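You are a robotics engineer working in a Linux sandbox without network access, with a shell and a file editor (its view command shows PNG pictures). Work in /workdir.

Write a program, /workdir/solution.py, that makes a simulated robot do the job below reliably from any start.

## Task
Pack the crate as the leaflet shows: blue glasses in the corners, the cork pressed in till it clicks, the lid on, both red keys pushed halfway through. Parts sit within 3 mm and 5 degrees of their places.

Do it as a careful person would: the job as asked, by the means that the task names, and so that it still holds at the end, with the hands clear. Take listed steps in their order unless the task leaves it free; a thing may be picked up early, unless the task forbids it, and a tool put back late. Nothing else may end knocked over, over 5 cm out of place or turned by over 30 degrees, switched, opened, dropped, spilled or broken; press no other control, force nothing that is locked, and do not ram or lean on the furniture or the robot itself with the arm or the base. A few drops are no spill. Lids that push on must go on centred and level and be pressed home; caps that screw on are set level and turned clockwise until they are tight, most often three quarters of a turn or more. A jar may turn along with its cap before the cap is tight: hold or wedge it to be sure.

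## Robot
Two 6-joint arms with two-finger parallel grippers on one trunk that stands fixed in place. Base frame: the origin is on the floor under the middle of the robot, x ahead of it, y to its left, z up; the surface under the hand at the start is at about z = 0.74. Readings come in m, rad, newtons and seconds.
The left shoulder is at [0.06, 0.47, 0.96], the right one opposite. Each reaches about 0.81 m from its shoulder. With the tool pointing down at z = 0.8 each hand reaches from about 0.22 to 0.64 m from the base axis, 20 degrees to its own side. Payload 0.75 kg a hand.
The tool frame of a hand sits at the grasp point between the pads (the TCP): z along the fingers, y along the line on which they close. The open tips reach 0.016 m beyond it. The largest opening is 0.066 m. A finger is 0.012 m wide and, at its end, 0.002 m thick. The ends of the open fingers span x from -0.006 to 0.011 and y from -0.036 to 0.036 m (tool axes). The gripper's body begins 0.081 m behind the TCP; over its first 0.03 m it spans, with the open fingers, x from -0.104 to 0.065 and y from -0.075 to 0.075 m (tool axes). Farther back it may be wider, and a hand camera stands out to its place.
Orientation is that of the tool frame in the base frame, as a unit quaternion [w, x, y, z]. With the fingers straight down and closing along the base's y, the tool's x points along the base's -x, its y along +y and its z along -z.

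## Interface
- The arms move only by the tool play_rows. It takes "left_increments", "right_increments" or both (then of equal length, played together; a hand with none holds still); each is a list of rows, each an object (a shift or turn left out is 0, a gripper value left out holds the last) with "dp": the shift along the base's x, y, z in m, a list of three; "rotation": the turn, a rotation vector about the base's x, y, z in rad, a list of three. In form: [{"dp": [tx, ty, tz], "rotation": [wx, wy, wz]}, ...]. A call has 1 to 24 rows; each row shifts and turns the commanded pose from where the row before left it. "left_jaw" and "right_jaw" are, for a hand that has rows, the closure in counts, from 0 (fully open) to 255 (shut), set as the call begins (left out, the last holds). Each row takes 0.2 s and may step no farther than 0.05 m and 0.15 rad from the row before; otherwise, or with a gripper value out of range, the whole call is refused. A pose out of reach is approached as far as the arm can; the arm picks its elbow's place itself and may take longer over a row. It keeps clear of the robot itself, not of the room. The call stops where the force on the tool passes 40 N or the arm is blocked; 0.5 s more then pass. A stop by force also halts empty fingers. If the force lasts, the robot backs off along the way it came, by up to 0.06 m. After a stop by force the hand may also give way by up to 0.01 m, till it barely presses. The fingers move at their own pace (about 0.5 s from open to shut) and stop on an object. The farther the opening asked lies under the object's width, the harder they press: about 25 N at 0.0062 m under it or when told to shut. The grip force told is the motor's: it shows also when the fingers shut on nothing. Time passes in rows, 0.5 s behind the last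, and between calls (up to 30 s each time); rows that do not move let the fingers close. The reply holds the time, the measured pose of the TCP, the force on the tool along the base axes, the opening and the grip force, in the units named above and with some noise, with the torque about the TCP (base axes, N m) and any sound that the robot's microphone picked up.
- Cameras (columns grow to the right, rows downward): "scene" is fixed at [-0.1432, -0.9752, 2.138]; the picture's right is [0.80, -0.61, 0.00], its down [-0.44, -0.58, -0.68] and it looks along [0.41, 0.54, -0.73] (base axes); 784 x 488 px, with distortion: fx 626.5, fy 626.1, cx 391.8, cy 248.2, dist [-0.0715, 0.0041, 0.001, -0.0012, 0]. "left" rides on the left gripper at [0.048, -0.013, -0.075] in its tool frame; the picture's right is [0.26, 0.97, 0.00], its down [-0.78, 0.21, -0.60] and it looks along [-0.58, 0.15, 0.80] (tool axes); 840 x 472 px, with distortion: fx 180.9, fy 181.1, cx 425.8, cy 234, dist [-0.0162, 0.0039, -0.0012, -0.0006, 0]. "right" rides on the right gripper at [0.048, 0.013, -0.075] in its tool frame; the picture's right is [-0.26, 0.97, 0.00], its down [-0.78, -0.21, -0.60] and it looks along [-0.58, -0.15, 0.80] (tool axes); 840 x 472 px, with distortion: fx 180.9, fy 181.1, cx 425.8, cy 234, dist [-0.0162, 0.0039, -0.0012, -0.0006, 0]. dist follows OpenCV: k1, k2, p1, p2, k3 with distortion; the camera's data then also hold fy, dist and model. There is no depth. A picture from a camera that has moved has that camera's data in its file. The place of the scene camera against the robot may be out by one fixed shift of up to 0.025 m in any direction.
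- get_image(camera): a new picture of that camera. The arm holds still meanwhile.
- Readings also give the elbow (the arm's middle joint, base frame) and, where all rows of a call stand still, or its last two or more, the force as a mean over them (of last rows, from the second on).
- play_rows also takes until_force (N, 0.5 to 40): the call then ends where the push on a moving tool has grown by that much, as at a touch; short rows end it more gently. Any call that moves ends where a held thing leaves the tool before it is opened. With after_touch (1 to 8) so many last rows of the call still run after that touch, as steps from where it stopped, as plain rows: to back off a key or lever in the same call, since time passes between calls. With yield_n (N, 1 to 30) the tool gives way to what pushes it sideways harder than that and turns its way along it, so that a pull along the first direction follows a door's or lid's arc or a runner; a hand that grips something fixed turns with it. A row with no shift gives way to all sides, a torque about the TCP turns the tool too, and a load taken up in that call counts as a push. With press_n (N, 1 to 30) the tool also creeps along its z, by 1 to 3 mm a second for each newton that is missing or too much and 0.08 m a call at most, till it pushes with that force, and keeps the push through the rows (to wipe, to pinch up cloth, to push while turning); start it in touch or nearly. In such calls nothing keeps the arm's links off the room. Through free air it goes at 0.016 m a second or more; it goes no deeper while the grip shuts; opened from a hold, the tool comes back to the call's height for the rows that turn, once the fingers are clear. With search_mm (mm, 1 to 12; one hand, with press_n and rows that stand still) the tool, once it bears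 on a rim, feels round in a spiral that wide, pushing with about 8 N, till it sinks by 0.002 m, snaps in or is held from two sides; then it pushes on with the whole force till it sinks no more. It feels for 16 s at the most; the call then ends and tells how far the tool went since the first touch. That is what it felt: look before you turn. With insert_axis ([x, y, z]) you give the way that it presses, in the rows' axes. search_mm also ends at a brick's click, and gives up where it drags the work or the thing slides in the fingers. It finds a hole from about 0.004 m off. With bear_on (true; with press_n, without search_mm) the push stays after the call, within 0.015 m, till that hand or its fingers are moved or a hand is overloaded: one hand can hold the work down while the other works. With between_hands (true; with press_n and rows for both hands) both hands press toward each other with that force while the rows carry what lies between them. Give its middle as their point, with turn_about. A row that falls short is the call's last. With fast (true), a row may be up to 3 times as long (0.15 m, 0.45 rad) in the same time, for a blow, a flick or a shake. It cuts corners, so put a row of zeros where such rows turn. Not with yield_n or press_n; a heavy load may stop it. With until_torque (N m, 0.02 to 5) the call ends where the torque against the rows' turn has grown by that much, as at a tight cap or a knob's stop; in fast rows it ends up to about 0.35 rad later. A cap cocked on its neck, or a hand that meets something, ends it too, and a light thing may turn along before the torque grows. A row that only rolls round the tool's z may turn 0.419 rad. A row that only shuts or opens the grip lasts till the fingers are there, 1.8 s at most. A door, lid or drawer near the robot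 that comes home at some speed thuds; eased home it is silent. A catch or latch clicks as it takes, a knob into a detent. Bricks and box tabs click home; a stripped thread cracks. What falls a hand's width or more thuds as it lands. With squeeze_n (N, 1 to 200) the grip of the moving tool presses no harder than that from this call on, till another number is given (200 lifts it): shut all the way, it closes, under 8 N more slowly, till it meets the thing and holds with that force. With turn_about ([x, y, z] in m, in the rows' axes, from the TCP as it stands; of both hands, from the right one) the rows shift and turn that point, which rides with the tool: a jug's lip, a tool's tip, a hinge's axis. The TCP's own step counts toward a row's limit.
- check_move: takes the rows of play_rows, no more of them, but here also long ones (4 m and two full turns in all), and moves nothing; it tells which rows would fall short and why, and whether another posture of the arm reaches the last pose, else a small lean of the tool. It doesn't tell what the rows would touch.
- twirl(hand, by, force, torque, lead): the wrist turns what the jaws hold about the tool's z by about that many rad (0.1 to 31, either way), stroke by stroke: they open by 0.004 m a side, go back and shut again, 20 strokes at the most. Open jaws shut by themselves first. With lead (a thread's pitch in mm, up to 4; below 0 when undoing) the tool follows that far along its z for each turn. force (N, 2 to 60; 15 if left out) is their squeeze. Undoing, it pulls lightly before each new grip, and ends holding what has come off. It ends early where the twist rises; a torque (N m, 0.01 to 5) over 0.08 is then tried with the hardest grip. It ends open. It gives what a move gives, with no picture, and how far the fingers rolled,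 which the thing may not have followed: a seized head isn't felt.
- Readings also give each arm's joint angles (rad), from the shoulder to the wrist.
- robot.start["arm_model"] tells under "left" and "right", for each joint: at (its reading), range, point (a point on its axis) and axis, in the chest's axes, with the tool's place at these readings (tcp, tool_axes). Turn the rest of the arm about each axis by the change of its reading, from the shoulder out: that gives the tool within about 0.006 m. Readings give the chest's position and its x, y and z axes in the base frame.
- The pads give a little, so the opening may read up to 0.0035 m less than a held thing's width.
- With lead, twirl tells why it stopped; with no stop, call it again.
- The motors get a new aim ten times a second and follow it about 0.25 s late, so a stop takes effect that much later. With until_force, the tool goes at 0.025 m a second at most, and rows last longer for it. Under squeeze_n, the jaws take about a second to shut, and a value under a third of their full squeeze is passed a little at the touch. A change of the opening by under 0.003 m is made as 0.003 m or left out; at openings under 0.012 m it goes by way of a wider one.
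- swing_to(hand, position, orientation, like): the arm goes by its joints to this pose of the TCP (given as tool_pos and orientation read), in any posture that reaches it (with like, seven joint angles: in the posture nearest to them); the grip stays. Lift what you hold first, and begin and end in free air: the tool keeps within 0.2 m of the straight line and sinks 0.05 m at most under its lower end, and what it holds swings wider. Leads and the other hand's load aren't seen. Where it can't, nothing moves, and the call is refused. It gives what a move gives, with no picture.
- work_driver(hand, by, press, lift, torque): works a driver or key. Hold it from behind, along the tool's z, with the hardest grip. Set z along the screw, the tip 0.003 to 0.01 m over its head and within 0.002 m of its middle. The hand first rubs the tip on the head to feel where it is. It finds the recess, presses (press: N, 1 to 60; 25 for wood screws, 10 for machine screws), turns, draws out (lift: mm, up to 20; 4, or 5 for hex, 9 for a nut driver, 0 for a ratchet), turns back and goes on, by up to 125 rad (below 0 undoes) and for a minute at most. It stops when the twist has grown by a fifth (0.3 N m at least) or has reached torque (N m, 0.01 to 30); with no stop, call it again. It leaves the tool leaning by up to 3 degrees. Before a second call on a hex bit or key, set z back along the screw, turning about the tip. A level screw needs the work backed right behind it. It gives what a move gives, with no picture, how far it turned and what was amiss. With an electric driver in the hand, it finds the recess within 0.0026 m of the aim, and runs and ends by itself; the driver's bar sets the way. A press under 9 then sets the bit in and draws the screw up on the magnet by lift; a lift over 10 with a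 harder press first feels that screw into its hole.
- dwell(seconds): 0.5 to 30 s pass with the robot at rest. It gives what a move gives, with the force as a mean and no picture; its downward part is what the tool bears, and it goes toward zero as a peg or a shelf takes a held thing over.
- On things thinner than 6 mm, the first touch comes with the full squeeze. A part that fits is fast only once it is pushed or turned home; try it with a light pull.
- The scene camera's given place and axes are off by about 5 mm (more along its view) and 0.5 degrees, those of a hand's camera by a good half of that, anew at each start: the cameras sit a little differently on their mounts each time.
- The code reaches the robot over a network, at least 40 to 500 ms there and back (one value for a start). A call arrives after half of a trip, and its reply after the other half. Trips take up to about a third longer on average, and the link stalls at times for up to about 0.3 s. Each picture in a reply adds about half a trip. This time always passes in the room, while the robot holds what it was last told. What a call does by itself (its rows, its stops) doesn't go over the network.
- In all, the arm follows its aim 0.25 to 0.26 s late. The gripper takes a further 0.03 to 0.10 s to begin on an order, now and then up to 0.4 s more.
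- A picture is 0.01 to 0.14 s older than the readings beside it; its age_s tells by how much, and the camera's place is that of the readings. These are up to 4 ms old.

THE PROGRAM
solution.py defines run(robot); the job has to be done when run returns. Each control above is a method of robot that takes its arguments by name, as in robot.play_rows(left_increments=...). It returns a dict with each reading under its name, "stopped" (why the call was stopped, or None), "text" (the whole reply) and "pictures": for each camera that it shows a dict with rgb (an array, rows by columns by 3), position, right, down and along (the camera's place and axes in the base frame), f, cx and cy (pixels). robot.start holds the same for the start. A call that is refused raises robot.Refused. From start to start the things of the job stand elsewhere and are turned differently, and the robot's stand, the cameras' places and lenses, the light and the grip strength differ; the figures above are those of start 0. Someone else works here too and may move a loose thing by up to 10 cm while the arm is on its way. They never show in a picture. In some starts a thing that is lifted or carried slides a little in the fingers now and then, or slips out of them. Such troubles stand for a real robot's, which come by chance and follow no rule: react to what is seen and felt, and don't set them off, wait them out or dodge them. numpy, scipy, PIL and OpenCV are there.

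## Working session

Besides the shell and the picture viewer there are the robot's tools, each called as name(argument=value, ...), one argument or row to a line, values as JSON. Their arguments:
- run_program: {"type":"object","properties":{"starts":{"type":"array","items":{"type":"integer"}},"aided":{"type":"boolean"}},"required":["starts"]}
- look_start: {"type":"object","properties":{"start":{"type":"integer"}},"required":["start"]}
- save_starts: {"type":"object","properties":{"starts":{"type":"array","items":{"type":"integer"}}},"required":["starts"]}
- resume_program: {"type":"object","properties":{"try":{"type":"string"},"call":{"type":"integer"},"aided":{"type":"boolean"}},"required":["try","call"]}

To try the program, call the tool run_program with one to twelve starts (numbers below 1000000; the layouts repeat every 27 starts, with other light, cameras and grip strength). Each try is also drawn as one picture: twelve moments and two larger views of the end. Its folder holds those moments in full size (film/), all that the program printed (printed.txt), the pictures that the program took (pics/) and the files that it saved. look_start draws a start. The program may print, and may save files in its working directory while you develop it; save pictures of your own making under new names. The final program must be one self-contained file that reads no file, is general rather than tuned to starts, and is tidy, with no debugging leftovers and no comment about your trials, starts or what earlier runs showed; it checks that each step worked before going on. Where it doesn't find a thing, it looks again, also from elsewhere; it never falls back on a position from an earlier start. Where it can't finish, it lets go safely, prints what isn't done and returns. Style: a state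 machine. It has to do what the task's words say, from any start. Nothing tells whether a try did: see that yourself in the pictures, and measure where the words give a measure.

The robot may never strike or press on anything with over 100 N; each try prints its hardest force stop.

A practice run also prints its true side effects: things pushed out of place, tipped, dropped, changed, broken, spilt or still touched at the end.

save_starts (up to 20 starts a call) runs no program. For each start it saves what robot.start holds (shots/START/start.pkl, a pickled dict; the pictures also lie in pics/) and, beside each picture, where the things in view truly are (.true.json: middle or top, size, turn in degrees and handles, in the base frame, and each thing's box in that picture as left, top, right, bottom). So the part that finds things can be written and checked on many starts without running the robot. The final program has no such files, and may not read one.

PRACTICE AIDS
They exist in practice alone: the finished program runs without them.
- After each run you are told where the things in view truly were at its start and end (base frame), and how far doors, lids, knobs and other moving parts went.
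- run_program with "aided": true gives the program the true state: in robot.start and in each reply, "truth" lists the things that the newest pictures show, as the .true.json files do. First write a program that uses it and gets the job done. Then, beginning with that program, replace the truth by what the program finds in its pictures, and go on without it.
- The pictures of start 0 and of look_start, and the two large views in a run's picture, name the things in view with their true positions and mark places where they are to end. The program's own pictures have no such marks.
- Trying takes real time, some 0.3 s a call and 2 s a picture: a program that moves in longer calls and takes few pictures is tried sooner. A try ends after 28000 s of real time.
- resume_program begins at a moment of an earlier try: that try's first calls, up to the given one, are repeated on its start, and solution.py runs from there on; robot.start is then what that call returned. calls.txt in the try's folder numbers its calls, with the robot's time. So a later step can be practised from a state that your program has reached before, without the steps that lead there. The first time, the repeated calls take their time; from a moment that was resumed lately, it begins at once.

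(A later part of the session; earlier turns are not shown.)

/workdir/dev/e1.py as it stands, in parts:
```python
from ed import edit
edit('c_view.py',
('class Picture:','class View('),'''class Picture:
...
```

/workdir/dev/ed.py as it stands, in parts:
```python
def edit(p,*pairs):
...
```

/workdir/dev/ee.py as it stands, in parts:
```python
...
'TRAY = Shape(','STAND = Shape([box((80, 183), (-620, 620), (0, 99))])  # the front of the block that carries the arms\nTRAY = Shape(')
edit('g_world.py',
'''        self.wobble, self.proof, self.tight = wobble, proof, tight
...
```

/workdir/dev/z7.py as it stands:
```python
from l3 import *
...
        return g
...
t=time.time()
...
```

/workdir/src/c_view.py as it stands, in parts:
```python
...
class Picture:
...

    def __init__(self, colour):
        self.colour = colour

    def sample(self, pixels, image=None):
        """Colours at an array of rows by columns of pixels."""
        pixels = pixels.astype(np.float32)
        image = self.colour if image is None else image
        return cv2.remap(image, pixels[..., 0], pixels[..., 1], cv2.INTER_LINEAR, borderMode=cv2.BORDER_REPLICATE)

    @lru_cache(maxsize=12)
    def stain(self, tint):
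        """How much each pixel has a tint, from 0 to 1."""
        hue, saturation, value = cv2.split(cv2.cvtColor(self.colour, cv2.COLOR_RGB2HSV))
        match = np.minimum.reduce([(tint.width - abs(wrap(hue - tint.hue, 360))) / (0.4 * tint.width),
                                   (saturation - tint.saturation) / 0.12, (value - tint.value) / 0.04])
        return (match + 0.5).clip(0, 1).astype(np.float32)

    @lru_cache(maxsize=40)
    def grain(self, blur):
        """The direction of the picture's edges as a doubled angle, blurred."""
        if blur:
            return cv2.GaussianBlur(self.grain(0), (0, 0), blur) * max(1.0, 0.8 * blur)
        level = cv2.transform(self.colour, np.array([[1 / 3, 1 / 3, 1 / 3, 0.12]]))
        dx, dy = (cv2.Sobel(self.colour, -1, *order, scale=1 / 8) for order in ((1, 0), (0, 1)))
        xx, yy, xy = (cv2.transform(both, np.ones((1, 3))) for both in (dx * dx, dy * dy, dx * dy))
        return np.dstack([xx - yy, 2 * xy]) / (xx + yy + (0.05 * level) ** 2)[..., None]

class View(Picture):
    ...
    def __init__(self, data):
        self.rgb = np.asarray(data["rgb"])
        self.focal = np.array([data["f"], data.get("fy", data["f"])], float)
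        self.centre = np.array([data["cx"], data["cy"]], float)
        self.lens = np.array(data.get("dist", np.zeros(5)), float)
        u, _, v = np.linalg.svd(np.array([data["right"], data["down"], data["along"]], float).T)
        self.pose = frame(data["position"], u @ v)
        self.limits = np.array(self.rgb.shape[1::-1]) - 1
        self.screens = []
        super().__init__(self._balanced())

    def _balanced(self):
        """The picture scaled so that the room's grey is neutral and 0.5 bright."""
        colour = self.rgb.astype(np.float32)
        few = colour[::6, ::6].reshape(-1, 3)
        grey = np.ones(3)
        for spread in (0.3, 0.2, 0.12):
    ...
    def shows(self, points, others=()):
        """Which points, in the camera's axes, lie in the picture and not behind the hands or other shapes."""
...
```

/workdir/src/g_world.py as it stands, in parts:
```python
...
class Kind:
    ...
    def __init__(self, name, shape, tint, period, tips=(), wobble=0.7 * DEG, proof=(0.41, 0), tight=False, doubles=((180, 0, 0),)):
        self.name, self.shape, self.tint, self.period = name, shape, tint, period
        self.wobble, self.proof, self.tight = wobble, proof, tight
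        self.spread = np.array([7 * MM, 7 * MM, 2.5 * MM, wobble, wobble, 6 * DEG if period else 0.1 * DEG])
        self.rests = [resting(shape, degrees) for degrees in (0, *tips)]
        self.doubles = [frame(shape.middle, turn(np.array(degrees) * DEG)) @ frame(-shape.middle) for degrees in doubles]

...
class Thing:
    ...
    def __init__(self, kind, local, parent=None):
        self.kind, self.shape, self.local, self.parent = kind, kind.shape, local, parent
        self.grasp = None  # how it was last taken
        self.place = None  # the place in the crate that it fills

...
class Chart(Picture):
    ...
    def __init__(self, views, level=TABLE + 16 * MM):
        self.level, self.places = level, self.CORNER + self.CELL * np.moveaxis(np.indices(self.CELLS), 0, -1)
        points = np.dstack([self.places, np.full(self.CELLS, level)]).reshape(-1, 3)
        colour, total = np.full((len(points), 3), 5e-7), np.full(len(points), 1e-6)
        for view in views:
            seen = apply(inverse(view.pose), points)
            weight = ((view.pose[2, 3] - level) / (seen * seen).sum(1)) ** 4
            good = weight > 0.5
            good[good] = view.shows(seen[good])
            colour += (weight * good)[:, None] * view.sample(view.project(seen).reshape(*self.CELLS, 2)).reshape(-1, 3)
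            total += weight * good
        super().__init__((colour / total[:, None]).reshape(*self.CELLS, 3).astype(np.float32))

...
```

```bash
cd /workdir && cat src/j_job.py
```

```text
# ---------------------------------------------------------------- the job

WORK_SPOT = flat(0.315, 0.0)  # both hands reach all of the crate here
OFFERS = [(flat(x, 0, CRUISE + 0.04, side * np.pi / 2) @ resting(SLOTS_UP, 45), 0) for x in (0.37, 0.42) for side in (-1, 1)]
PATIENCE = 8  # troubles in a row before giving up
U = np.repeat([MM, DEG], 3)


class Job:
    """The state machine. Each state is a method that returns the next one."""

    def __init__(self, robot):
        self.robot, self.arms = robot, [Arm(robot, hand) for hand in HANDS]
        self.world = World()
        self.pilot, self.planner = Pilot(self.arms, self.world), Planner(self.arms, self.world)
        self.scout = Scout(self.pilot)
        self.todo, self.undone, self.way = places_in_crate(), [], []
        self.plan = self.crate = self.tool = self.retreat = None
        self.troubles = self.redone = self.moves = 0  # since a place was last filled
        self.watched, self.inspections = False, 3
        self.settling = {arm: np.zeros(3) for arm in self.arms}  # how far, in the tool's axes, a glass ends from where it is aimed

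    def run(self, state=None):
        state = state or self.wake
        for _ in range(800):
            try:
                state = state()
            except (Trouble, self.robot.Refused, ValueError, cv2.error) as trouble:
                note("trouble:", trouble)
                self.troubles += 1
                state = self.recover if self.crate else self.survey
                if self.troubles >= PATIENCE:
                    state = self.give_up if self.troubles < PATIENCE + 3 else None
            if state is None:
                break
        for place in self.undone + self.todo:
            note(f"not done: the {place.kind.name} is not in its place")

    # -- states: finding things

    def wake(self):
        for arm in self.arms:
            arm.swing(arm.solve(self.pilot.home(arm)))
        return self.survey

    def survey(self):
        views = self.scout.survey(self.troubles * (-1) ** self.troubles * 12 * DEG)
        self.scout.find_missing(self.todo, views)
        self.crate, self.troubles = self.world.one(Kinds.crate), 0
        return self.choose

    def recover(self):
        """Frees the hands of what is not safely held, and lifts them."""
        for arm in self.arms:
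            load, working = self.world.load(arm), self.plan and arm is self.plan.arm
            if load and load.kind in (Kinds.crate, Kinds.rack):
                load.put(levelled(load.pose))
            elif load and not arm.grips(load.grasp.width):
                load.put(load.pose)
                self.world.things.remove(load)
            if working and not self.world.load(arm):
                arm.jaws(max(arm.opening, release_opening(self.plan.grasp, self.plan.place)))
            elif working and self.retreat is not None:
                arm.line(self.retreat, 0.006, free=False)
            self.pilot.rise(arm)
        self.retreat = None
        return self.search

    def search(self):
        """Looks again with the free hands: where the trouble was, and if need be over the whole table."""
        def update():
            self.scout.take_stock(views)
            self.scout.find_missing(self.todo, views)
            self.scout.find_fallen(self.todo, views)

        free, views = [arm for arm in self.arms if not self.world.load(arm)], []
        spot, turned = self.plan and self.plan.thing.middle, self.troubles // 2 * (-1) ** self.troubles * 12 * DEG
        for arm in free:
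            arm.jaws(FULL_OPENING)
            views += self.scout.look_round(arm, spot, turned) if self.plan and self.troubles else []
        if views:
            update()
        if free and (not views or self.troubles > 1 or self.todo[0].kind in self.world.missing(self.todo)):
            views += [view for arm in free for view in self.scout.look_over(arm, turned)]
            update()
        return self.choose

    # -- states: deciding

    def choose(self):
        if not self.todo:
            return self.finish
        if self.todo[0].kind is Kinds.lid and self.inspections:
            return self.inspect
        if self.moves > 2 * PATIENCE:
            return self.give_up
        self.plan, self.moves = None, self.moves + 1
        self.plan = self.plan_room() or self.plan_packing()
        if self.plan.thing.parent is self.plan.arm:
            return self.carry if self.plan.place else self.put_down
        return self.approach

    def in_the_way(self, way, pose, shape):
        """Whether a thing at a pose would meet the crate on its way over some stops, or lie too near it at the last."""
        stops = [self.crate.pose, *way]
        poses = [stepped(a, difference(b, a) * share) for a, b in zip(stops, way) for share in (0.2, 0.4, 0.6, 0.8, 1)]
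        near = [gap(CRATE, crate, shape, pose, 0.03) for crate in stops[:1] + poses]
        return near[-1] < 0.025 or min(near) < min(0.012, near[0] - 3 * MM)

    def plan_room(self):
        """The next step in bringing the crate to the work spot, if it is not there and can be drawn there."""
        self.way, here = [], self.crate.pose
        plan = size(difference(WORK_SPOT, here)[:2]) > 0.025 and self.planner.plan(self.crate, [(WORK_SPOT, 0)], grasps_of(self.crate))
        if not plan:
            return None
        others = [thing for thing in self.world.apart_from(self.crate) if thing.parent not in (self.crate, *self.arms)]
        ways = [[WORK_SPOT]] + [[flat(x, here[1, 3] * share), WORK_SPOT] for x, share in ((0.37, 1), (0.32, 1), (0.32, 0.5), (here[0, 3], 0))]
        blocked = [([thing for thing in others if self.in_the_way(way, thing.pose, thing.shape)], way) for way in ways]
        things, self.way = min(blocked, key=lambda entry: sum(thing.shape.radius for thing in entry[0]))
        shifts = (self.plan_shift(thing) for thing in things if thing.shape.radius < 0.05)
        return next(filter(None, shifts), plan)

    def plan_place(self, thing, place):
        """A plan to put a thing in a place. Only a divider that was picked up flat changes hands for it."""
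        goals = [(pose, 0) for pose in alike(place.kind, self.crate.pose @ place.pose)]
        return self.planner.plan(thing, goals, grasps_of(thing) if thing.parent not in self.arms or thing.grasp.edgewise else [], place)

    def cost_from(self, thing, pose, planning):
        """The cost of a plan if a thing lay at a pose."""
        local, parent = thing.local, thing.parent
        thing.put(pose)
        plan = planning()
        thing.local, thing.parent = local, parent
        return plan.cost if plan else 20

    def free_spots(self, thing):
        """The best few spots that are free for a thing, each with a cost."""
        spots = []
        for x, y in product((0.27, 0.33, 0.39), (0.2, 0.26, 0.32, 0.38, -0.2, -0.26, -0.32)):
            room = min(other.shape.distance(apply(inverse(other.pose), [(x, y, TABLE + 3 * MM)]))[0] for other in self.world.apart_from(thing))
            if room > thing.shape.radius + 0.02 and not self.in_the_way(self.way, flat(x, y) @ thing.kind.rests[0], thing.shape):
                spots.append((0.1 / room + 4 * size(thing.middle[:2] - (x, y)) + 10 * abs(abs(y) - 0.23), x, y))
        return sorted(spots)[:4]

    def landings(self, thing, poses, outlook):
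        """Goals at free spots. The thing comes to rest as in the first pose, also from the others; `outlook` plans what follows."""
        kind, lying, goals = thing.kind, is_tipped(poses[0]), []
        for (cost, x, y), yaw in product(self.free_spots(thing), np.arange(0, (2 * np.pi if lying else kind.period or 1e-3) - 1e-6, 30 * DEG)):
            spot = flat(x, y, yaw=yaw)
            cost += self.cost_from(thing, spot @ poses[0], outlook) if outlook else 0
            for pose in poses:
                toppling = 4 * size(difference(settled(pose), pose)[3:])
                goals += [(turned @ pose, cost + toppling) for turned in ([spot] if lying else alike(kind, spot))]
        return goals

    def plan_shift(self, thing, place=None):
        """A plan to put a thing at a free spot: upright and handy for a place if that can be done, else on its side and handy for that.

        A divider cannot stand alone; it is held out for the other hand instead.
        """
        def plan(goals):
            return self.planner.plan(thing, goals, [] if thing.parent in self.arms else rough_grasps_of(thing))

        kind, side = thing.kind, tilt_of(thing.kind.rests[-1]) / DEG
        tipped = bool(side) and (thing.parent in self.arms or is_tipped(thing.pose))
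        tilts = [0] + [20, -20] * tipped + [160, -160] * (tipped and kind is Kinds.key)
        upright = OFFERS if tipped and kind.tight and place else self.landings(
            thing, [resting(kind.shape, degrees) for degrees in tilts], place and (lambda: self.plan_place(thing, place)))
        lying = [kind.rests[-1], flat(0, 0, 0, np.pi) @ resting(kind.shape, -side)]
        return plan(upright) or tipped and plan(self.landings(thing, lying, place and (lambda: plan(upright))))

    def plan_draw(self, rack):
        """A plan to draw the rack a little nearer, the way that leaves it most room."""
        arm = min(self.arms, key=lambda arm: size(rack.middle - arm.shoulder))
        others = [other for other in self.world.apart_from(rack) if other.parent is not rack]
        goals = []
        for aside in np.arange(-40, 41, 20) * DEG:
            goal = shifted(rack.pose, -0.022 / np.cos(aside) * about_z(arm.heading(rack.middle) + aside)[:, 0])
            room = min(gap(RACK, goal, other.shape, other.pose, 0.01) for other in others)
            goals.append((goal, aside**2 + 100 * (0.01 - room)))
        return self.planner.plan(rack, goals, grasps_of(rack))

    def plan_packing(self):
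        """A plan that fills the next place, or else clears it, or else brings a thing for it within reach."""
        def distance(thing):
            return size((thing.middle - apply(self.crate.pose, place.pose[:3, 3]))[:2])

        place = self.todo[0]
        spare = sorted((thing for thing in self.world.apart_from(self.crate) if not thing.place), key=distance)
        loads = [thing for thing in spare if thing.parent in self.arms]
        blocking = [thing for thing in spare if thing.parent is self.crate and (is_tipped(thing.pose) or distance(thing) < place.kind.shape.high[1] + 0.02)]
        things = loads or blocking[:1] or [thing for thing in spare if thing.kind is place.kind]
        if not things:
            raise Trouble(f"no {place.kind.name} is in sight")
        fitting = [thing for thing in things if thing.kind is place.kind]
        ready = [thing for thing in fitting if not (set(blocking) - {thing} or loads and self.troubles > 2)]
        neighbours = [other for other in spare if other.shape.radius < 0.05 and not loads and 0 < size(other.middle - things[0].middle) < 0.1]
        plans = chain((self.plan_place(thing, place) for thing in ready),
                      (self.plan_shift(thing, place if thing in fitting else None) for thing in things if not thing.tight or thing.parent is self.crate),
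                      (self.plan_draw(thing.parent) for thing in things[:1] if thing.parent in self.world.all(Kinds.rack)),
                      (self.plan_shift(thing) for thing in neighbours))
        plan = next(filter(None, plans), None)
        if not plan:
            raise Trouble(f"the {things[0].kind.name} is out of reach")
        return plan

    # -- states: taking and moving

    def approach(self):
        """Comes down over the thing, and looks at it twice on the way."""
        arm, thing, grasp = self.plan.arm, self.plan.thing, self.plan.grasp
        tool, views = thing.pose @ grasp.pose, []
        note("take", thing.kind.name, arm.hand, round(self.plan.cost, 1), thing.middle / MM, "lean", round(np.arccos(-tool[2, 2]) / DEG), "stretch", round(arm.stretch(tool), 3), "to", self.plan.goal[:3, 3] / MM)
        if thing.parent not in self.arms:
            self.pilot.park(self.pilot.other(arm))
        self.pilot.travel(arm, shifted(tool, 0.06 * upward(tool)), False)
        arm.jaws(grasp.opening)
        for doubt in (1.0, 0.6):
            if views:
                arm.line(shifted(tool, 0.03 * upward(tool)))
            views.append(self.pilot.look(arm))
            if not self.scout.track(thing, views, doubt):
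                raise Trouble(f"the {thing.kind.name} is not where it was")
            tool, expected = thing.pose @ grasp.pose, tool
            if size(difference(tool, expected)[3:]) > 30 * DEG or np.isinf(self.planner.pick(arm, thing, grasp)):
                return self.choose
        return self.grip

    def grip(self):
        arm, thing, grasp = self.plan.arm, self.plan.thing, self.plan.grasp
        tool, source, former = thing.pose @ grasp.pose, thing.parent, thing.grasp
        arm.line(shifted(tool, 6 * MM * upward(tool)), 0.008)
        arm.creep(shifted(tool, -3 * MM * EZ * grasp.edgewise), PAD, 1.5 * MM)
        miss = difference(inverse(arm.pose) @ tool @ frame(PAD), frame(PAD))
        arm.jaws(0, grasp.edgewise)
        note("  shut", miss / U, "opening", round(arm.opening / MM, 1), arm.force)
        if not arm.grips(grasp.width):
            self.planner.shunned.append((arm, tool))
            self.world.things = self.world.apart_from(thing if thing.tight else None)
            arm.jaws(grasp.opening)
            raise Trouble(f"the fingers missed the {thing.kind.name}")
        thing.local = frame(PAD) @ nudge(miss * (1, 0, 1, 0, 1, 0)) @ frame(-PAD) @ grasp.held
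        thing.parent, thing.grasp, arm.heard = arm, grasp, ""
        if thing.kind in (Kinds.crate, Kinds.rack):
            return self.drag
        if source in self.arms:
            source.jaws(former.width + 7 * MM)
            source.line(source.pose @ frame(-0.05 * EZ), 0.01)
        if source is self.crate and self.plan.place:
            arm.line(shifted(arm.pose, self.entry), 0.006, free=False)
        arm.line(shifted(arm.pose, 0.025 * upward(arm.pose)), 0.008)
        return self.carry if self.plan.place else self.put_down

    def let_go(self):
        arm = self.plan.arm
        arm.jaws(release_opening(self.plan.grasp, self.plan.place))
        self.retreat = None
        arm.line(shifted(arm.pose, 0.03 * upward(arm.pose)), 0.008)

    def drag(self):
        """Slides the crate or the rack over the table."""
        arm, thing = self.plan.arm, self.plan.thing
        for stop in self.way if thing is self.crate else [self.plan.goal]:
            arm.line(shifted(stop @ inverse(thing.local), 1 * MM * EZ), 0.008, free=False)
        thing.put(levelled(thing.pose))
        self.let_go()
        if not self.scout.track(thing, self.pilot.look_at(arm, thing.middle, 0.24), 4):
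            raise Trouble(f"the {thing.kind.name} is not where it was put")
        thing.put(levelled(thing.pose))
        if thing is self.crate and len(self.scout.calibration.landmarks) < 2:
            self.scout.recalibrate(thing)
            if self.world.missing(self.todo):
                return self.search
        return self.choose

    def put_down(self):
        """Sets the thing in hand on the table; a goal in the air is where the other hand takes it."""
        arm, thing, goal = self.plan.arm, self.plan.thing, self.plan.goal
        tool = goal @ inverse(thing.local)
        self.pilot.park(self.pilot.other(arm))
        self.pilot.travel(arm, tool)
        if goal[2, 3] > CRUISE:
            return self.choose
        arm.line(shifted(tool, 0.012 * EZ))
        arm.creep(tool, thing.local[:3, 3], 4 * MM)
        note("  down", difference(goal, thing.pose) / U, arm.opening / MM, arm.force)
        thing.put(squared(thing.kind, settled(goal)))
        self.let_go()
        if not self.scout.track(thing, [self.pilot.look(arm)], 1.5):
            raise Trouble(f"the {thing.kind.name} is not where it was put")
        return self.choose

    # -- states: packing

    @property
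    def entry(self):
        return self.crate.pose[:3, :3] @ self.plan.place.entry

    def seat(self, crate):
        """Where the part in hand is to end, with the crate at a pose."""
        pose, kind = self.plan.place.pose, self.plan.place.kind
        if kind is Kinds.cork:
            pose = flat(*self.world.one(Kinds.flask).local[:2, 3], pose[2, 3])
        return nearest_alike(kind, crate @ pose, self.plan.goal)

    def both_views(self):
        return [self.pilot.look(arm) for arm in [self.plan.arm] + [self.pilot.other(self.plan.arm)] * self.watched]

    def measure_hold(self, doubt):
        """Looks how the part sits in the fingers, and works out the tool's pose at which it will be seated."""
        arm, thing = self.plan.arm, self.plan.thing
        if not arm.grips(thing.grasp.width):
            raise Trouble(f"the {thing.kind.name} has slipped from the fingers")
        spread, views = np.array([2.5 * MM, 0.5 * MM, 2.5 * MM, 1 * DEG, 3 * DEG, 1 * DEG]), self.both_views()
        for factor in (doubt, 2.5, 4):
            crate = self.scout.compare(thing, views, arm.pose @ frame(PAD), factor * spread)
            if crate is not None:
                self.tool = self.seat(crate) @ inverse(thing.local)
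                return
        raise Trouble(f"the {thing.kind.name} does not show in the fingers")

    def to_go(self):
        """How far the part in hand still is from its seat, along its way in."""
        return difference(self.plan.thing.pose, self.tool @ self.plan.thing.local)[:3] @ unit(self.entry)

    def carry(self):
        """Brings the part over its place, and the other hand's camera to where it can watch."""
        arm, thing, watcher = self.plan.arm, self.plan.thing, self.pilot.other(self.plan.arm)
        tool = self.seat(self.crate.pose) @ inverse(thing.local)
        hover = shifted(tool, self.entry + 9 * MM * EZ)
        self.pilot.park(watcher)
        self.pilot.travel(arm, shifted(hover, 0.012 * EZ))
        self.watched = thing.shape is not GLASS and self.pilot.post(watcher, thing, [hover, tool, arm.pose])
        note("  watcher", self.watched, watcher.pose[:3, 3] / MM, watcher.pose[:3, 2])
        self.measure_hold(1.0)
        return self.lower if thing.shape is GLASS else self.enter

    def enter(self):
        """Lines the part up at the brink of its place and starts it in; tries anew if it catches."""
        arm, thing, entry = self.plan.arm, self.plan.thing, self.entry
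        upright, depth = entry[2] > size(entry) / 2, min(9 * MM, 0.7 * size(entry)) + 4 * MM * (thing.kind is Kinds.key)
        for _ in range(4):
            arm.line(shifted(self.tool, entry + 9 * MM * EZ), 0.012)
            self.measure_hold(0.5)
            brink = shifted(self.tool, entry + 2.5 * MM * EZ * upright)
            arm.creep(brink, thing.local[:3, 3], lever=0.01 + thing.shape.radius * bool(thing.kind.period))
            note("  brink", difference(thing.pose, brink @ thing.local) / U, arm.force)
            self.retreat, before = shifted(arm.pose, 4 * MM * unit(entry)), thing.local
            if upright:
                arm.creep(shifted(self.tool, entry - depth * EZ), thing.local[:3, 3], 3 * MM, 0)
            else:
                arm.line(shifted(arm.pose, (size(entry) - depth - self.to_go()) * unit(entry)), 0.003, free=False)
            if thing.kind.period:
                self.measure_hold(0.7)
            note("  probe", difference(thing.pose, shifted(self.tool, entry - depth * unit(entry)) @ thing.local) / U, arm.force)
            if self.to_go() < size(entry) - depth + 4 * MM and size(difference(thing.local, before)[3:]) < (1.5 if upright else 6) * DEG:
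                return self.press if thing.kind is Kinds.cork else self.push if thing.kind.period else self.lower
            arm.line(self.retreat, 0.006, free=False)
            arm.line(shifted(self.tool, entry + 0.03 * EZ))
        raise Trouble(f"the {thing.kind.name} does not go in")

    def push(self):
        """Slides a guided part home."""
        arm, thing = self.plan.arm, self.plan.thing
        arm.line(shifted(self.tool, -1 * MM * EZ), 0.005, free=False)
        for _ in range(4 * (thing.kind is Kinds.key)):
            self.measure_hold(0.7)
            note("  pushed", difference(thing.pose, self.tool @ thing.local) / U, arm.force)
            if abs(self.to_go()) < 1.3 * MM:
                break
            arm.line(shifted(arm.pose, -self.to_go() * unit(self.entry)), 0.003, free=False)
        return self.release

    def lower(self):
        """Stands a loose part in the middle of its cell."""
        arm, thing = self.plan.arm, self.plan.thing
        if thing.shape is GLASS:
            arm.line(shifted(self.tool, self.entry + 0.035 * EZ))
        arm.line(shifted(self.tool, 9 * MM * EZ), 0.008)
        self.measure_hold(0.6)
        allowance = self.tool[:3, :3] @ self.settling[arm] * (1, 1, 0) * (thing.shape is GLASS)
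        arm.creep(shifted(self.tool, -0.3 * MM * EZ - allowance), thing.local[:3, 3], 0.7 * MM, 0)
        return self.release

    def press(self):
        """Presses the cork, harder each time, till it is heard to snap in; it is then one with the flask."""
        arm, cork, flask = self.plan.arm, self.plan.thing, self.world.one(Kinds.flask)
        for force in (9, 14, 20, 27, 0):
            if any(sound in arm.heard for sound in ("snap", "click")):
                break
            if self.to_go() < -5 * MM:
                self.let_go()
                raise Trouble("the fingers have slid down the cork")
            if not force:
                raise Trouble("the cork does not click")
            arm.press(force, cork.local[:3, 3])
            note("  pressed", force, difference(cork.pose, self.tool @ cork.local) / U, arm.force, arm.heard)
        self.world.things = self.world.apart_from(cork, flask)
        self.todo[0] = flask.place._replace(kind=Kinds.corked)
        corked = self.world.add(Kinds.corked, cork.local @ frame((0, 0, -CORK_SEAT * MM)), arm)
        self.plan = self.plan._replace(thing=corked, place=self.todo[0])
        return self.release

    def release(self):
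        thing, seat = self.plan.thing, self.seat(self.crate.pose)
        note("  seated", difference(thing.pose, self.tool @ thing.local) / U, self.plan.arm.force, round(self.plan.arm.opening / MM, 1))
        thing.put(seat if thing.kind.tight else frame((*thing.pose[:2, 3], seat[2, 3]), seat[:3, :3]), self.crate)
        thing.place = self.todo.pop(0)
        self.let_go()
        return self.check

    def verify(self, thing, views, tolerance):
        """Measures a packed thing; its place is opened again if it is not there, or not true enough."""
        def measured(shift, height, tilt):
            return self.scout.compare(thing, views, frame(thing.middle), np.r_[shift, shift, height, [tilt] * 3]) is not None

        def miss():
            return difference(thing.local @ frame(thing.shape.middle), seat @ frame(thing.shape.middle))

        place, tight = thing.place, thing.kind.tight
        spread = np.array([0.6 * MM, 1.2 * MM, 0.3 * DEG] if tight else [1.5 * MM, 0.8 * MM, 1 * DEG])
        shows = measured(*spread) or measured(*3 * spread)
        seat = nearest_alike(thing.kind, place.pose, thing.local)
        seated = shows and abs(miss()[2]) < 3 * MM and size(miss()[3:]) < 4 * DEG
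        note("  check0", thing.kind.name, shows, miss() / U)
        if seated and not thing.kind.period:
            thing.local = shifted(seat, miss()[:3] * (1, 1, 0))
            measured(1.5 * MM, 0.1 * MM, 0.15 * DEG)
        note("  check", thing.kind.name, shows, miss() / U)
        if seated and size(miss()[:2]) < (3 * MM if tight else tolerance):
            thing.local = seat if tight else thing.local
            return True
        thing.place = None
        self.todo.insert(0, place)
        if not shows:
            self.world.things.remove(thing)
            raise Trouble(f"the {thing.kind.name} does not show in its place")
        return False

    def check(self):
        arm, thing, place = self.plan.arm, self.plan.thing, self.plan.place
        good = self.verify(thing, self.both_views(), min(1.9 + 0.25 * self.redone, 2.8) * MM)
        if thing.shape is GLASS:
            miss = thing.middle - apply(self.crate.pose @ place.pose, GLASS.middle)
            self.settling[arm] += 0.4 * self.tool[:3, :3].T @ (miss * (1, 1, 0)).clip(-2.5 * MM, 2.5 * MM)
        if good:
            self.troubles = self.redone = self.moves = 0
            self.planner.shunned = []
        else:
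            self.redone += 1
        return self.choose

    def inspect(self):
        """Looks over the flask and the glasses once more before the lid hides them."""
        views = [view for arm in self.arms[::-1] for view in self.pilot.look_at(arm, self.crate.middle, 0.2)]
        results = [self.verify(thing, views, 2.7 * MM) for thing in self.world.all(Kinds.corked, Kinds.blue, Kinds.orange) if thing.place]
        self.inspections = 0 if all(results) else self.inspections - 1
        return self.choose

    # -- states: ending

    def give_up(self):
        """Puts down what is in the hands."""
        self.undone, self.todo = self.undone + self.todo, []
        self.recover()
        for load in filter(None, map(self.world.load, self.arms)):
            self.plan = self.plan_shift(load)
            if self.plan:
                return self.put_down
        return self.finish

    def finish(self):
        for arm in self.arms:
            self.pilot.park(arm)
        return None


def run(robot):
    Job(robot).run()
```

```bash
cd /workdir && cp -r src bak/src_ctx7_start && cat dev/z7.py dev/spy.py dev/ed.py dev/show.py && cat dev/inject.py && ls runs | tail -20 && df -h /workdir | tail -1
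```

```text
from l3 import *
import resource,lib,tracemalloc
for cls,name in ((Chart,'__init__'),(World,'candidates'),(Scout,'tour'),(Scout,'find_leaflet'),(Scout,'look_over')):
    def w(f,name=name):
        def g(*a,**k):
            a0=r(); x=f(*a,**k); print(name,a0,r()); return x
        return g
    setattr(cls,name,w(getattr(cls,name)))
t=time.time()
robot=Replay('/workdir/runs/018_start61',0); job=Job(robot); job.wake(); views=job.scout.survey(0); print(r()); job.scout.find_missing(job.todo,views); print(r(),time.time()-t)
import pickle,numpy as np
class Spy:
    """wraps robot, logs every call to spy.pkl (without pictures)"""
    def __init__(s,robot):
        s.r=robot; s.start=robot.start; s.Refused=robot.Refused; s.f=open('spy.pkl','wb'); s.last=robot.start; s.n=0; s.pics=0; s.truth=None
        s.put('start',{},robot.start)
    def put(s,name,k,r):
        pickle.dump((name,k,{a:b for a,b in r.items() if a!='pictures'}),s.f); s.f.flush()
    def note(s,tag,**k): s.put('note',{'tag':tag},k)
    def __getattr__(s,name):
        f=getattr(s.r,name)
        def call(**k):
            r=f(**k); s.n+=1; s.pics+=name=='get_image'; s.put(name,k,r)
            if name!='get_image': s.last=r
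            elif r.get('truth'): s.truth=r['truth']
            return r
        return call
def readspy(d):
    out=[]
    with open(d+'/spy.pkl','rb') as f:
        while True:
            try: out.append(pickle.load(f))
            except Exception: return out
def edit(p,*pairs):
    p='/workdir/src/'+p; s=open(p).read()
    for a,b in zip(pairs[::2],pairs[1::2]):
        if isinstance(a,tuple):
            i=s.index(a[0]); a=s[i:s.index(a[1],i) if a[1] else None]
        assert s.count(a)==1,(p,s.count(a),a)
        s=s.replace(a,b)
    open(p,'w').write(s)
import sys,re,glob
pat=r'take|trouble|INJECT|found|TRUE|check|not done|END|Error|Traceback|down|File' if len(sys.argv)<3 else sys.argv[2]
for f in sorted(glob.glob(f'/workdir/runs/{sys.argv[1]}*/log.txt')):
    print('==',f.split('/')[-2]); started=False
    for l in open(f):
        started|=' take ' in l or 'trouble' in l or 'Trace' in l
        if started and re.search(pat,l) and 'not done' not in l: print(l.rstrip()[:190])
# exec'd inside run(): SPEC = {start: (kinds kept in todo or None, [(kind name, nth lift, phase, share)])}
_start=int(re.search(r'start(\d+)',os.getcwd()).group(1))
if _start in SPEC:
    _keep,_drops=SPEC[_start]
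    if _keep is not None:
        job.todo=[job.todo[i] for i in _keep]+[p for i,p in enumerate(job.todo) if i not in _keep]
        _rest=len(job.todo)-len(_keep); _choose=Job.choose
        def choose(self):
            return self.finish if len(self.todo)<=_rest else _choose(self)
        Job.choose=choose
    def _install(job=job,drops=list(_drops)):
        lifts={}; st={'n':None}; grip0=Job.grip; follow0=Arm.follow
        def grip(self):
            k=self.plan.thing.kind.name; st['n']=0; st['kind']=k; st['counted']=False
            return grip0(self)
        grip.__name__='grip'; Job.grip=grip
        def follow(self,path,free=True):
            load=job.world.load(self)
            if load is not None and st['n'] is not None:
                if not st['counted']: lifts[st['kind']]=lifts.get(st['kind'],0)+1; st['counted']=True
                st['n']+=1
                for d in drops:
                    if d[0] in st['kind'] and d[1]==lifts[st['kind']] and d[2]==st['n']:
                        drops.remove(d); cut=max(1,int(len(path)*d[3]))
                        follow0(self,path[:cut],free); note('INJECT drop',st['kind'],self.pose[:3,3]/MM)
                        self._send([self.aim]*4,**{self.hand+'_jaw':0}); self._send([self.aim]*4,**{self.hand+'_jaw':255})
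                        raise Trouble('injected slip')
            follow0(self,path,free)
        Arm.follow=follow
    _install()
016_start0
016_start10
016_start17
016_start9
017_start41
017_start42
017_start43
017_start45
017_start46
017_start47
017_start48
017_start49
017_start50
017_start51
017_start52
017_start53
018_start60
018_start61
018_start62
018_start63
/dev/vda        252G  4.2G   77G   6% /
```

```bash
cd /workdir/runs && for d in 017* 018*; do echo $d $(stat -c %w $d/log.txt | cut -c12-19) $(stat -c %y $d/log.txt | cut -c12-19) $(tail -1 $d/log.txt | cut -c1-60); done
```

```text
017_start41 00:17:18 00:21:54 38 17 82 sight 0.82 [0.3 -0.4 -0.1] [-0.0 -0.0 0.0]
017_start42 00:17:52 01:12:28 738 185 1502 END cpu 175.844432067
017_start43 00:17:18 01:23:33 940 229 2302 END cpu 200.058179568
017_start45 00:16:42 00:19:01 38 17 84 take key left 3.1 [375.7 128.2 746.2] lean 5 s
017_start46 00:17:51 00:48:51 256 75 715 END cpu 141.762789242
017_start47 00:17:51 00:30:13 38 17 171 leaflet 0.78 [682.0 114.8 743.5]
017_start48 00:17:19 00:26:10 39 17 92 take crate left 0.0 [491.4 61.9 797.8] lean 0
017_start49 00:17:52 01:15:41 743 184 1801 END cpu 170.011156715
017_start50 00:16:42 00:18:41 39 17 85 sight 0.79 [0.1 0.1 -0.1] [0.1 -0.0 -0.0]
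017_start51 00:17:19 01:08:09 622 166 1461 END cpu 174.628177616
017_start52 00:16:42 01:11:06 739 189 1478 END cpu 174.843749849
017_start53 00:16:41 00:18:27 36 16 76 sight 0.8 [1.2 -0.6 0.3] [0.2 0.1 0.0]
018_start60 01:49:05 02:12:01 402 92 818 END cpu 128.581233844
018_start61 01:49:07 02:08:35 331 85 698 END cpu 80.28061754
018_start62 01:49:07 02:07:43 297 95 640 END cpu 121.018161329
018_start63 01:49:08 02:14:40 282 80 721 END cpu 168.877403366
```

```bash
cd /workdir/dev && cat > e70.py <<'EOF'
from ed import edit
edit('c_view.py',
'''    def __init__(self, colour):
        self.colour = colour

    def sample''','''    def __init__(self, colour):
        self.colour = colour

    def sample''',
'@lru_cache(maxsize=12)\n    def stain','@lru_cache(maxsize=8)\n    def stain',
'@lru_cache(maxsize=40)\n    def grain','@lru_cache(maxsize=22)\n    def grain',
'''        self.screens = []
        super().__init__(self._balanced())

    def _balanced(self):
        """The picture scaled so that the room's grey is neutral and 0.5 bright."""
        colour = self.rgb.astype(np.float32)
''','''        self.screens = []

    @property
    @lru_cache(maxsize=6)
    def colour(self):
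        """The picture scaled so that the room's grey is neutral and 0.5 bright."""
        colour = self.rgb.astype(np.float32)
''')
edit('g_world.py','good[good] = view.shows(seen[good])','good[good] = np.concatenate([view.shows(some) for some in np.array_split(seen[good], 8)])')
EOF
python e70.py && cd .. && python build.py dev/x3.py && cd dev && python z7.py 2>&1 | tail -22; grep -n "copy(" ../src/*.py; cat l3.py | head -30
```

```text
look_over (111, 111) (116, 116)
__init__ (219, 219) (234, 214)
candidates (234, 214) (234, 193)
tour (234, 201) (272, 272)
look_over (272, 272) (272, 272)
__init__ (295, 295) (296, 296)
candidates (296, 296) (296, 296)
tour (296, 296) (313, 314)
tour (313, 314) (313, 314)
__init__ (313, 314) (316, 317)
candidates (316, 317) (331, 331)
find_leaflet (331, 331) (331, 318)
(331, 318)
__init__ (331, 318) (331, 318)
candidates (331, 318) (331, 318)
candidates (331, 319) (331, 319)
candidates (331, 319) (331, 319)
candidates (331, 319) (331, 311)
candidates (331, 311) (331, 311)
candidates (331, 311) (331, 311)
(331, 311) 28.69207000732422
../src/g_world.py:241:        kind = copy(thing.kind)
../src/h_plan.py:259:        worker, view = self.other(arm), copy(arm.view)
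from rp import *
import rp,sys
np.set_printoptions(precision=1,suppress=True,linewidth=200)
def views_after(run,n,state='search'):
    job,robot=resume(run,n,state); views=[]
    for a in job.arms: a.gentle=False
    L=robot.L; i=n-robot.off+1
    nxt=min([int(os.path.basename(p).split('_')[0]) for p in glob.glob(f'/workdir/runs/{run}/ck/*.pkl') if int(os.path.basename(p).split('_')[0])>n]+[10**6])
    while robot.n<nxt and i<len(L):
        nm,k,r=L[i]; i+=1
        if nm=='get_image': views.append(job.pilot.look(job.arms[HANDS.index(k['camera'])]))
        else:
            robot.n+=1
            for a in job.arms:
                if a.hand+'_tool_pos' in r: a._read(r)
    return job,robot,views
if __name__=='__main__':
  for run,n in (('017_start51',400),('017_start51',517),('017_start51',539),('017_start51',579),('017_start46',190)):
    job,robot,views=views_after(run,n); w=job.world
    w.things=[t for t in w.things if not isinstance(t.parent,Arm)]
    print(run,n,len(views),[ (t['name'],t['centre'],t['yaw'],t['tilt']) for t in robot.truth if t['tilt'] not in(0,180)])
    t0=time.time()
    job.scout.take_stock(views); job.scout.find_missing(job.todo,views); print('missing',{k.name:c for k,c in w.missing(job.todo).items()},time.time()-t0)
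    job.scout.find_fallen(job.todo,views); print('missing',{k.name:c for k,c in w.missing(job.todo).items()},time.time()-t0)
    try:
        job.choose(); p=job.plan; print('PLAN',p.cost,p.arm.hand,p.thing.kind.name,p.thing.middle,p.goal[:3,3],tilt_of(p.goal)/DEG,bool(p.place),time.time()-t0)
    except Trouble as e: print('TROUBLE',e)
```

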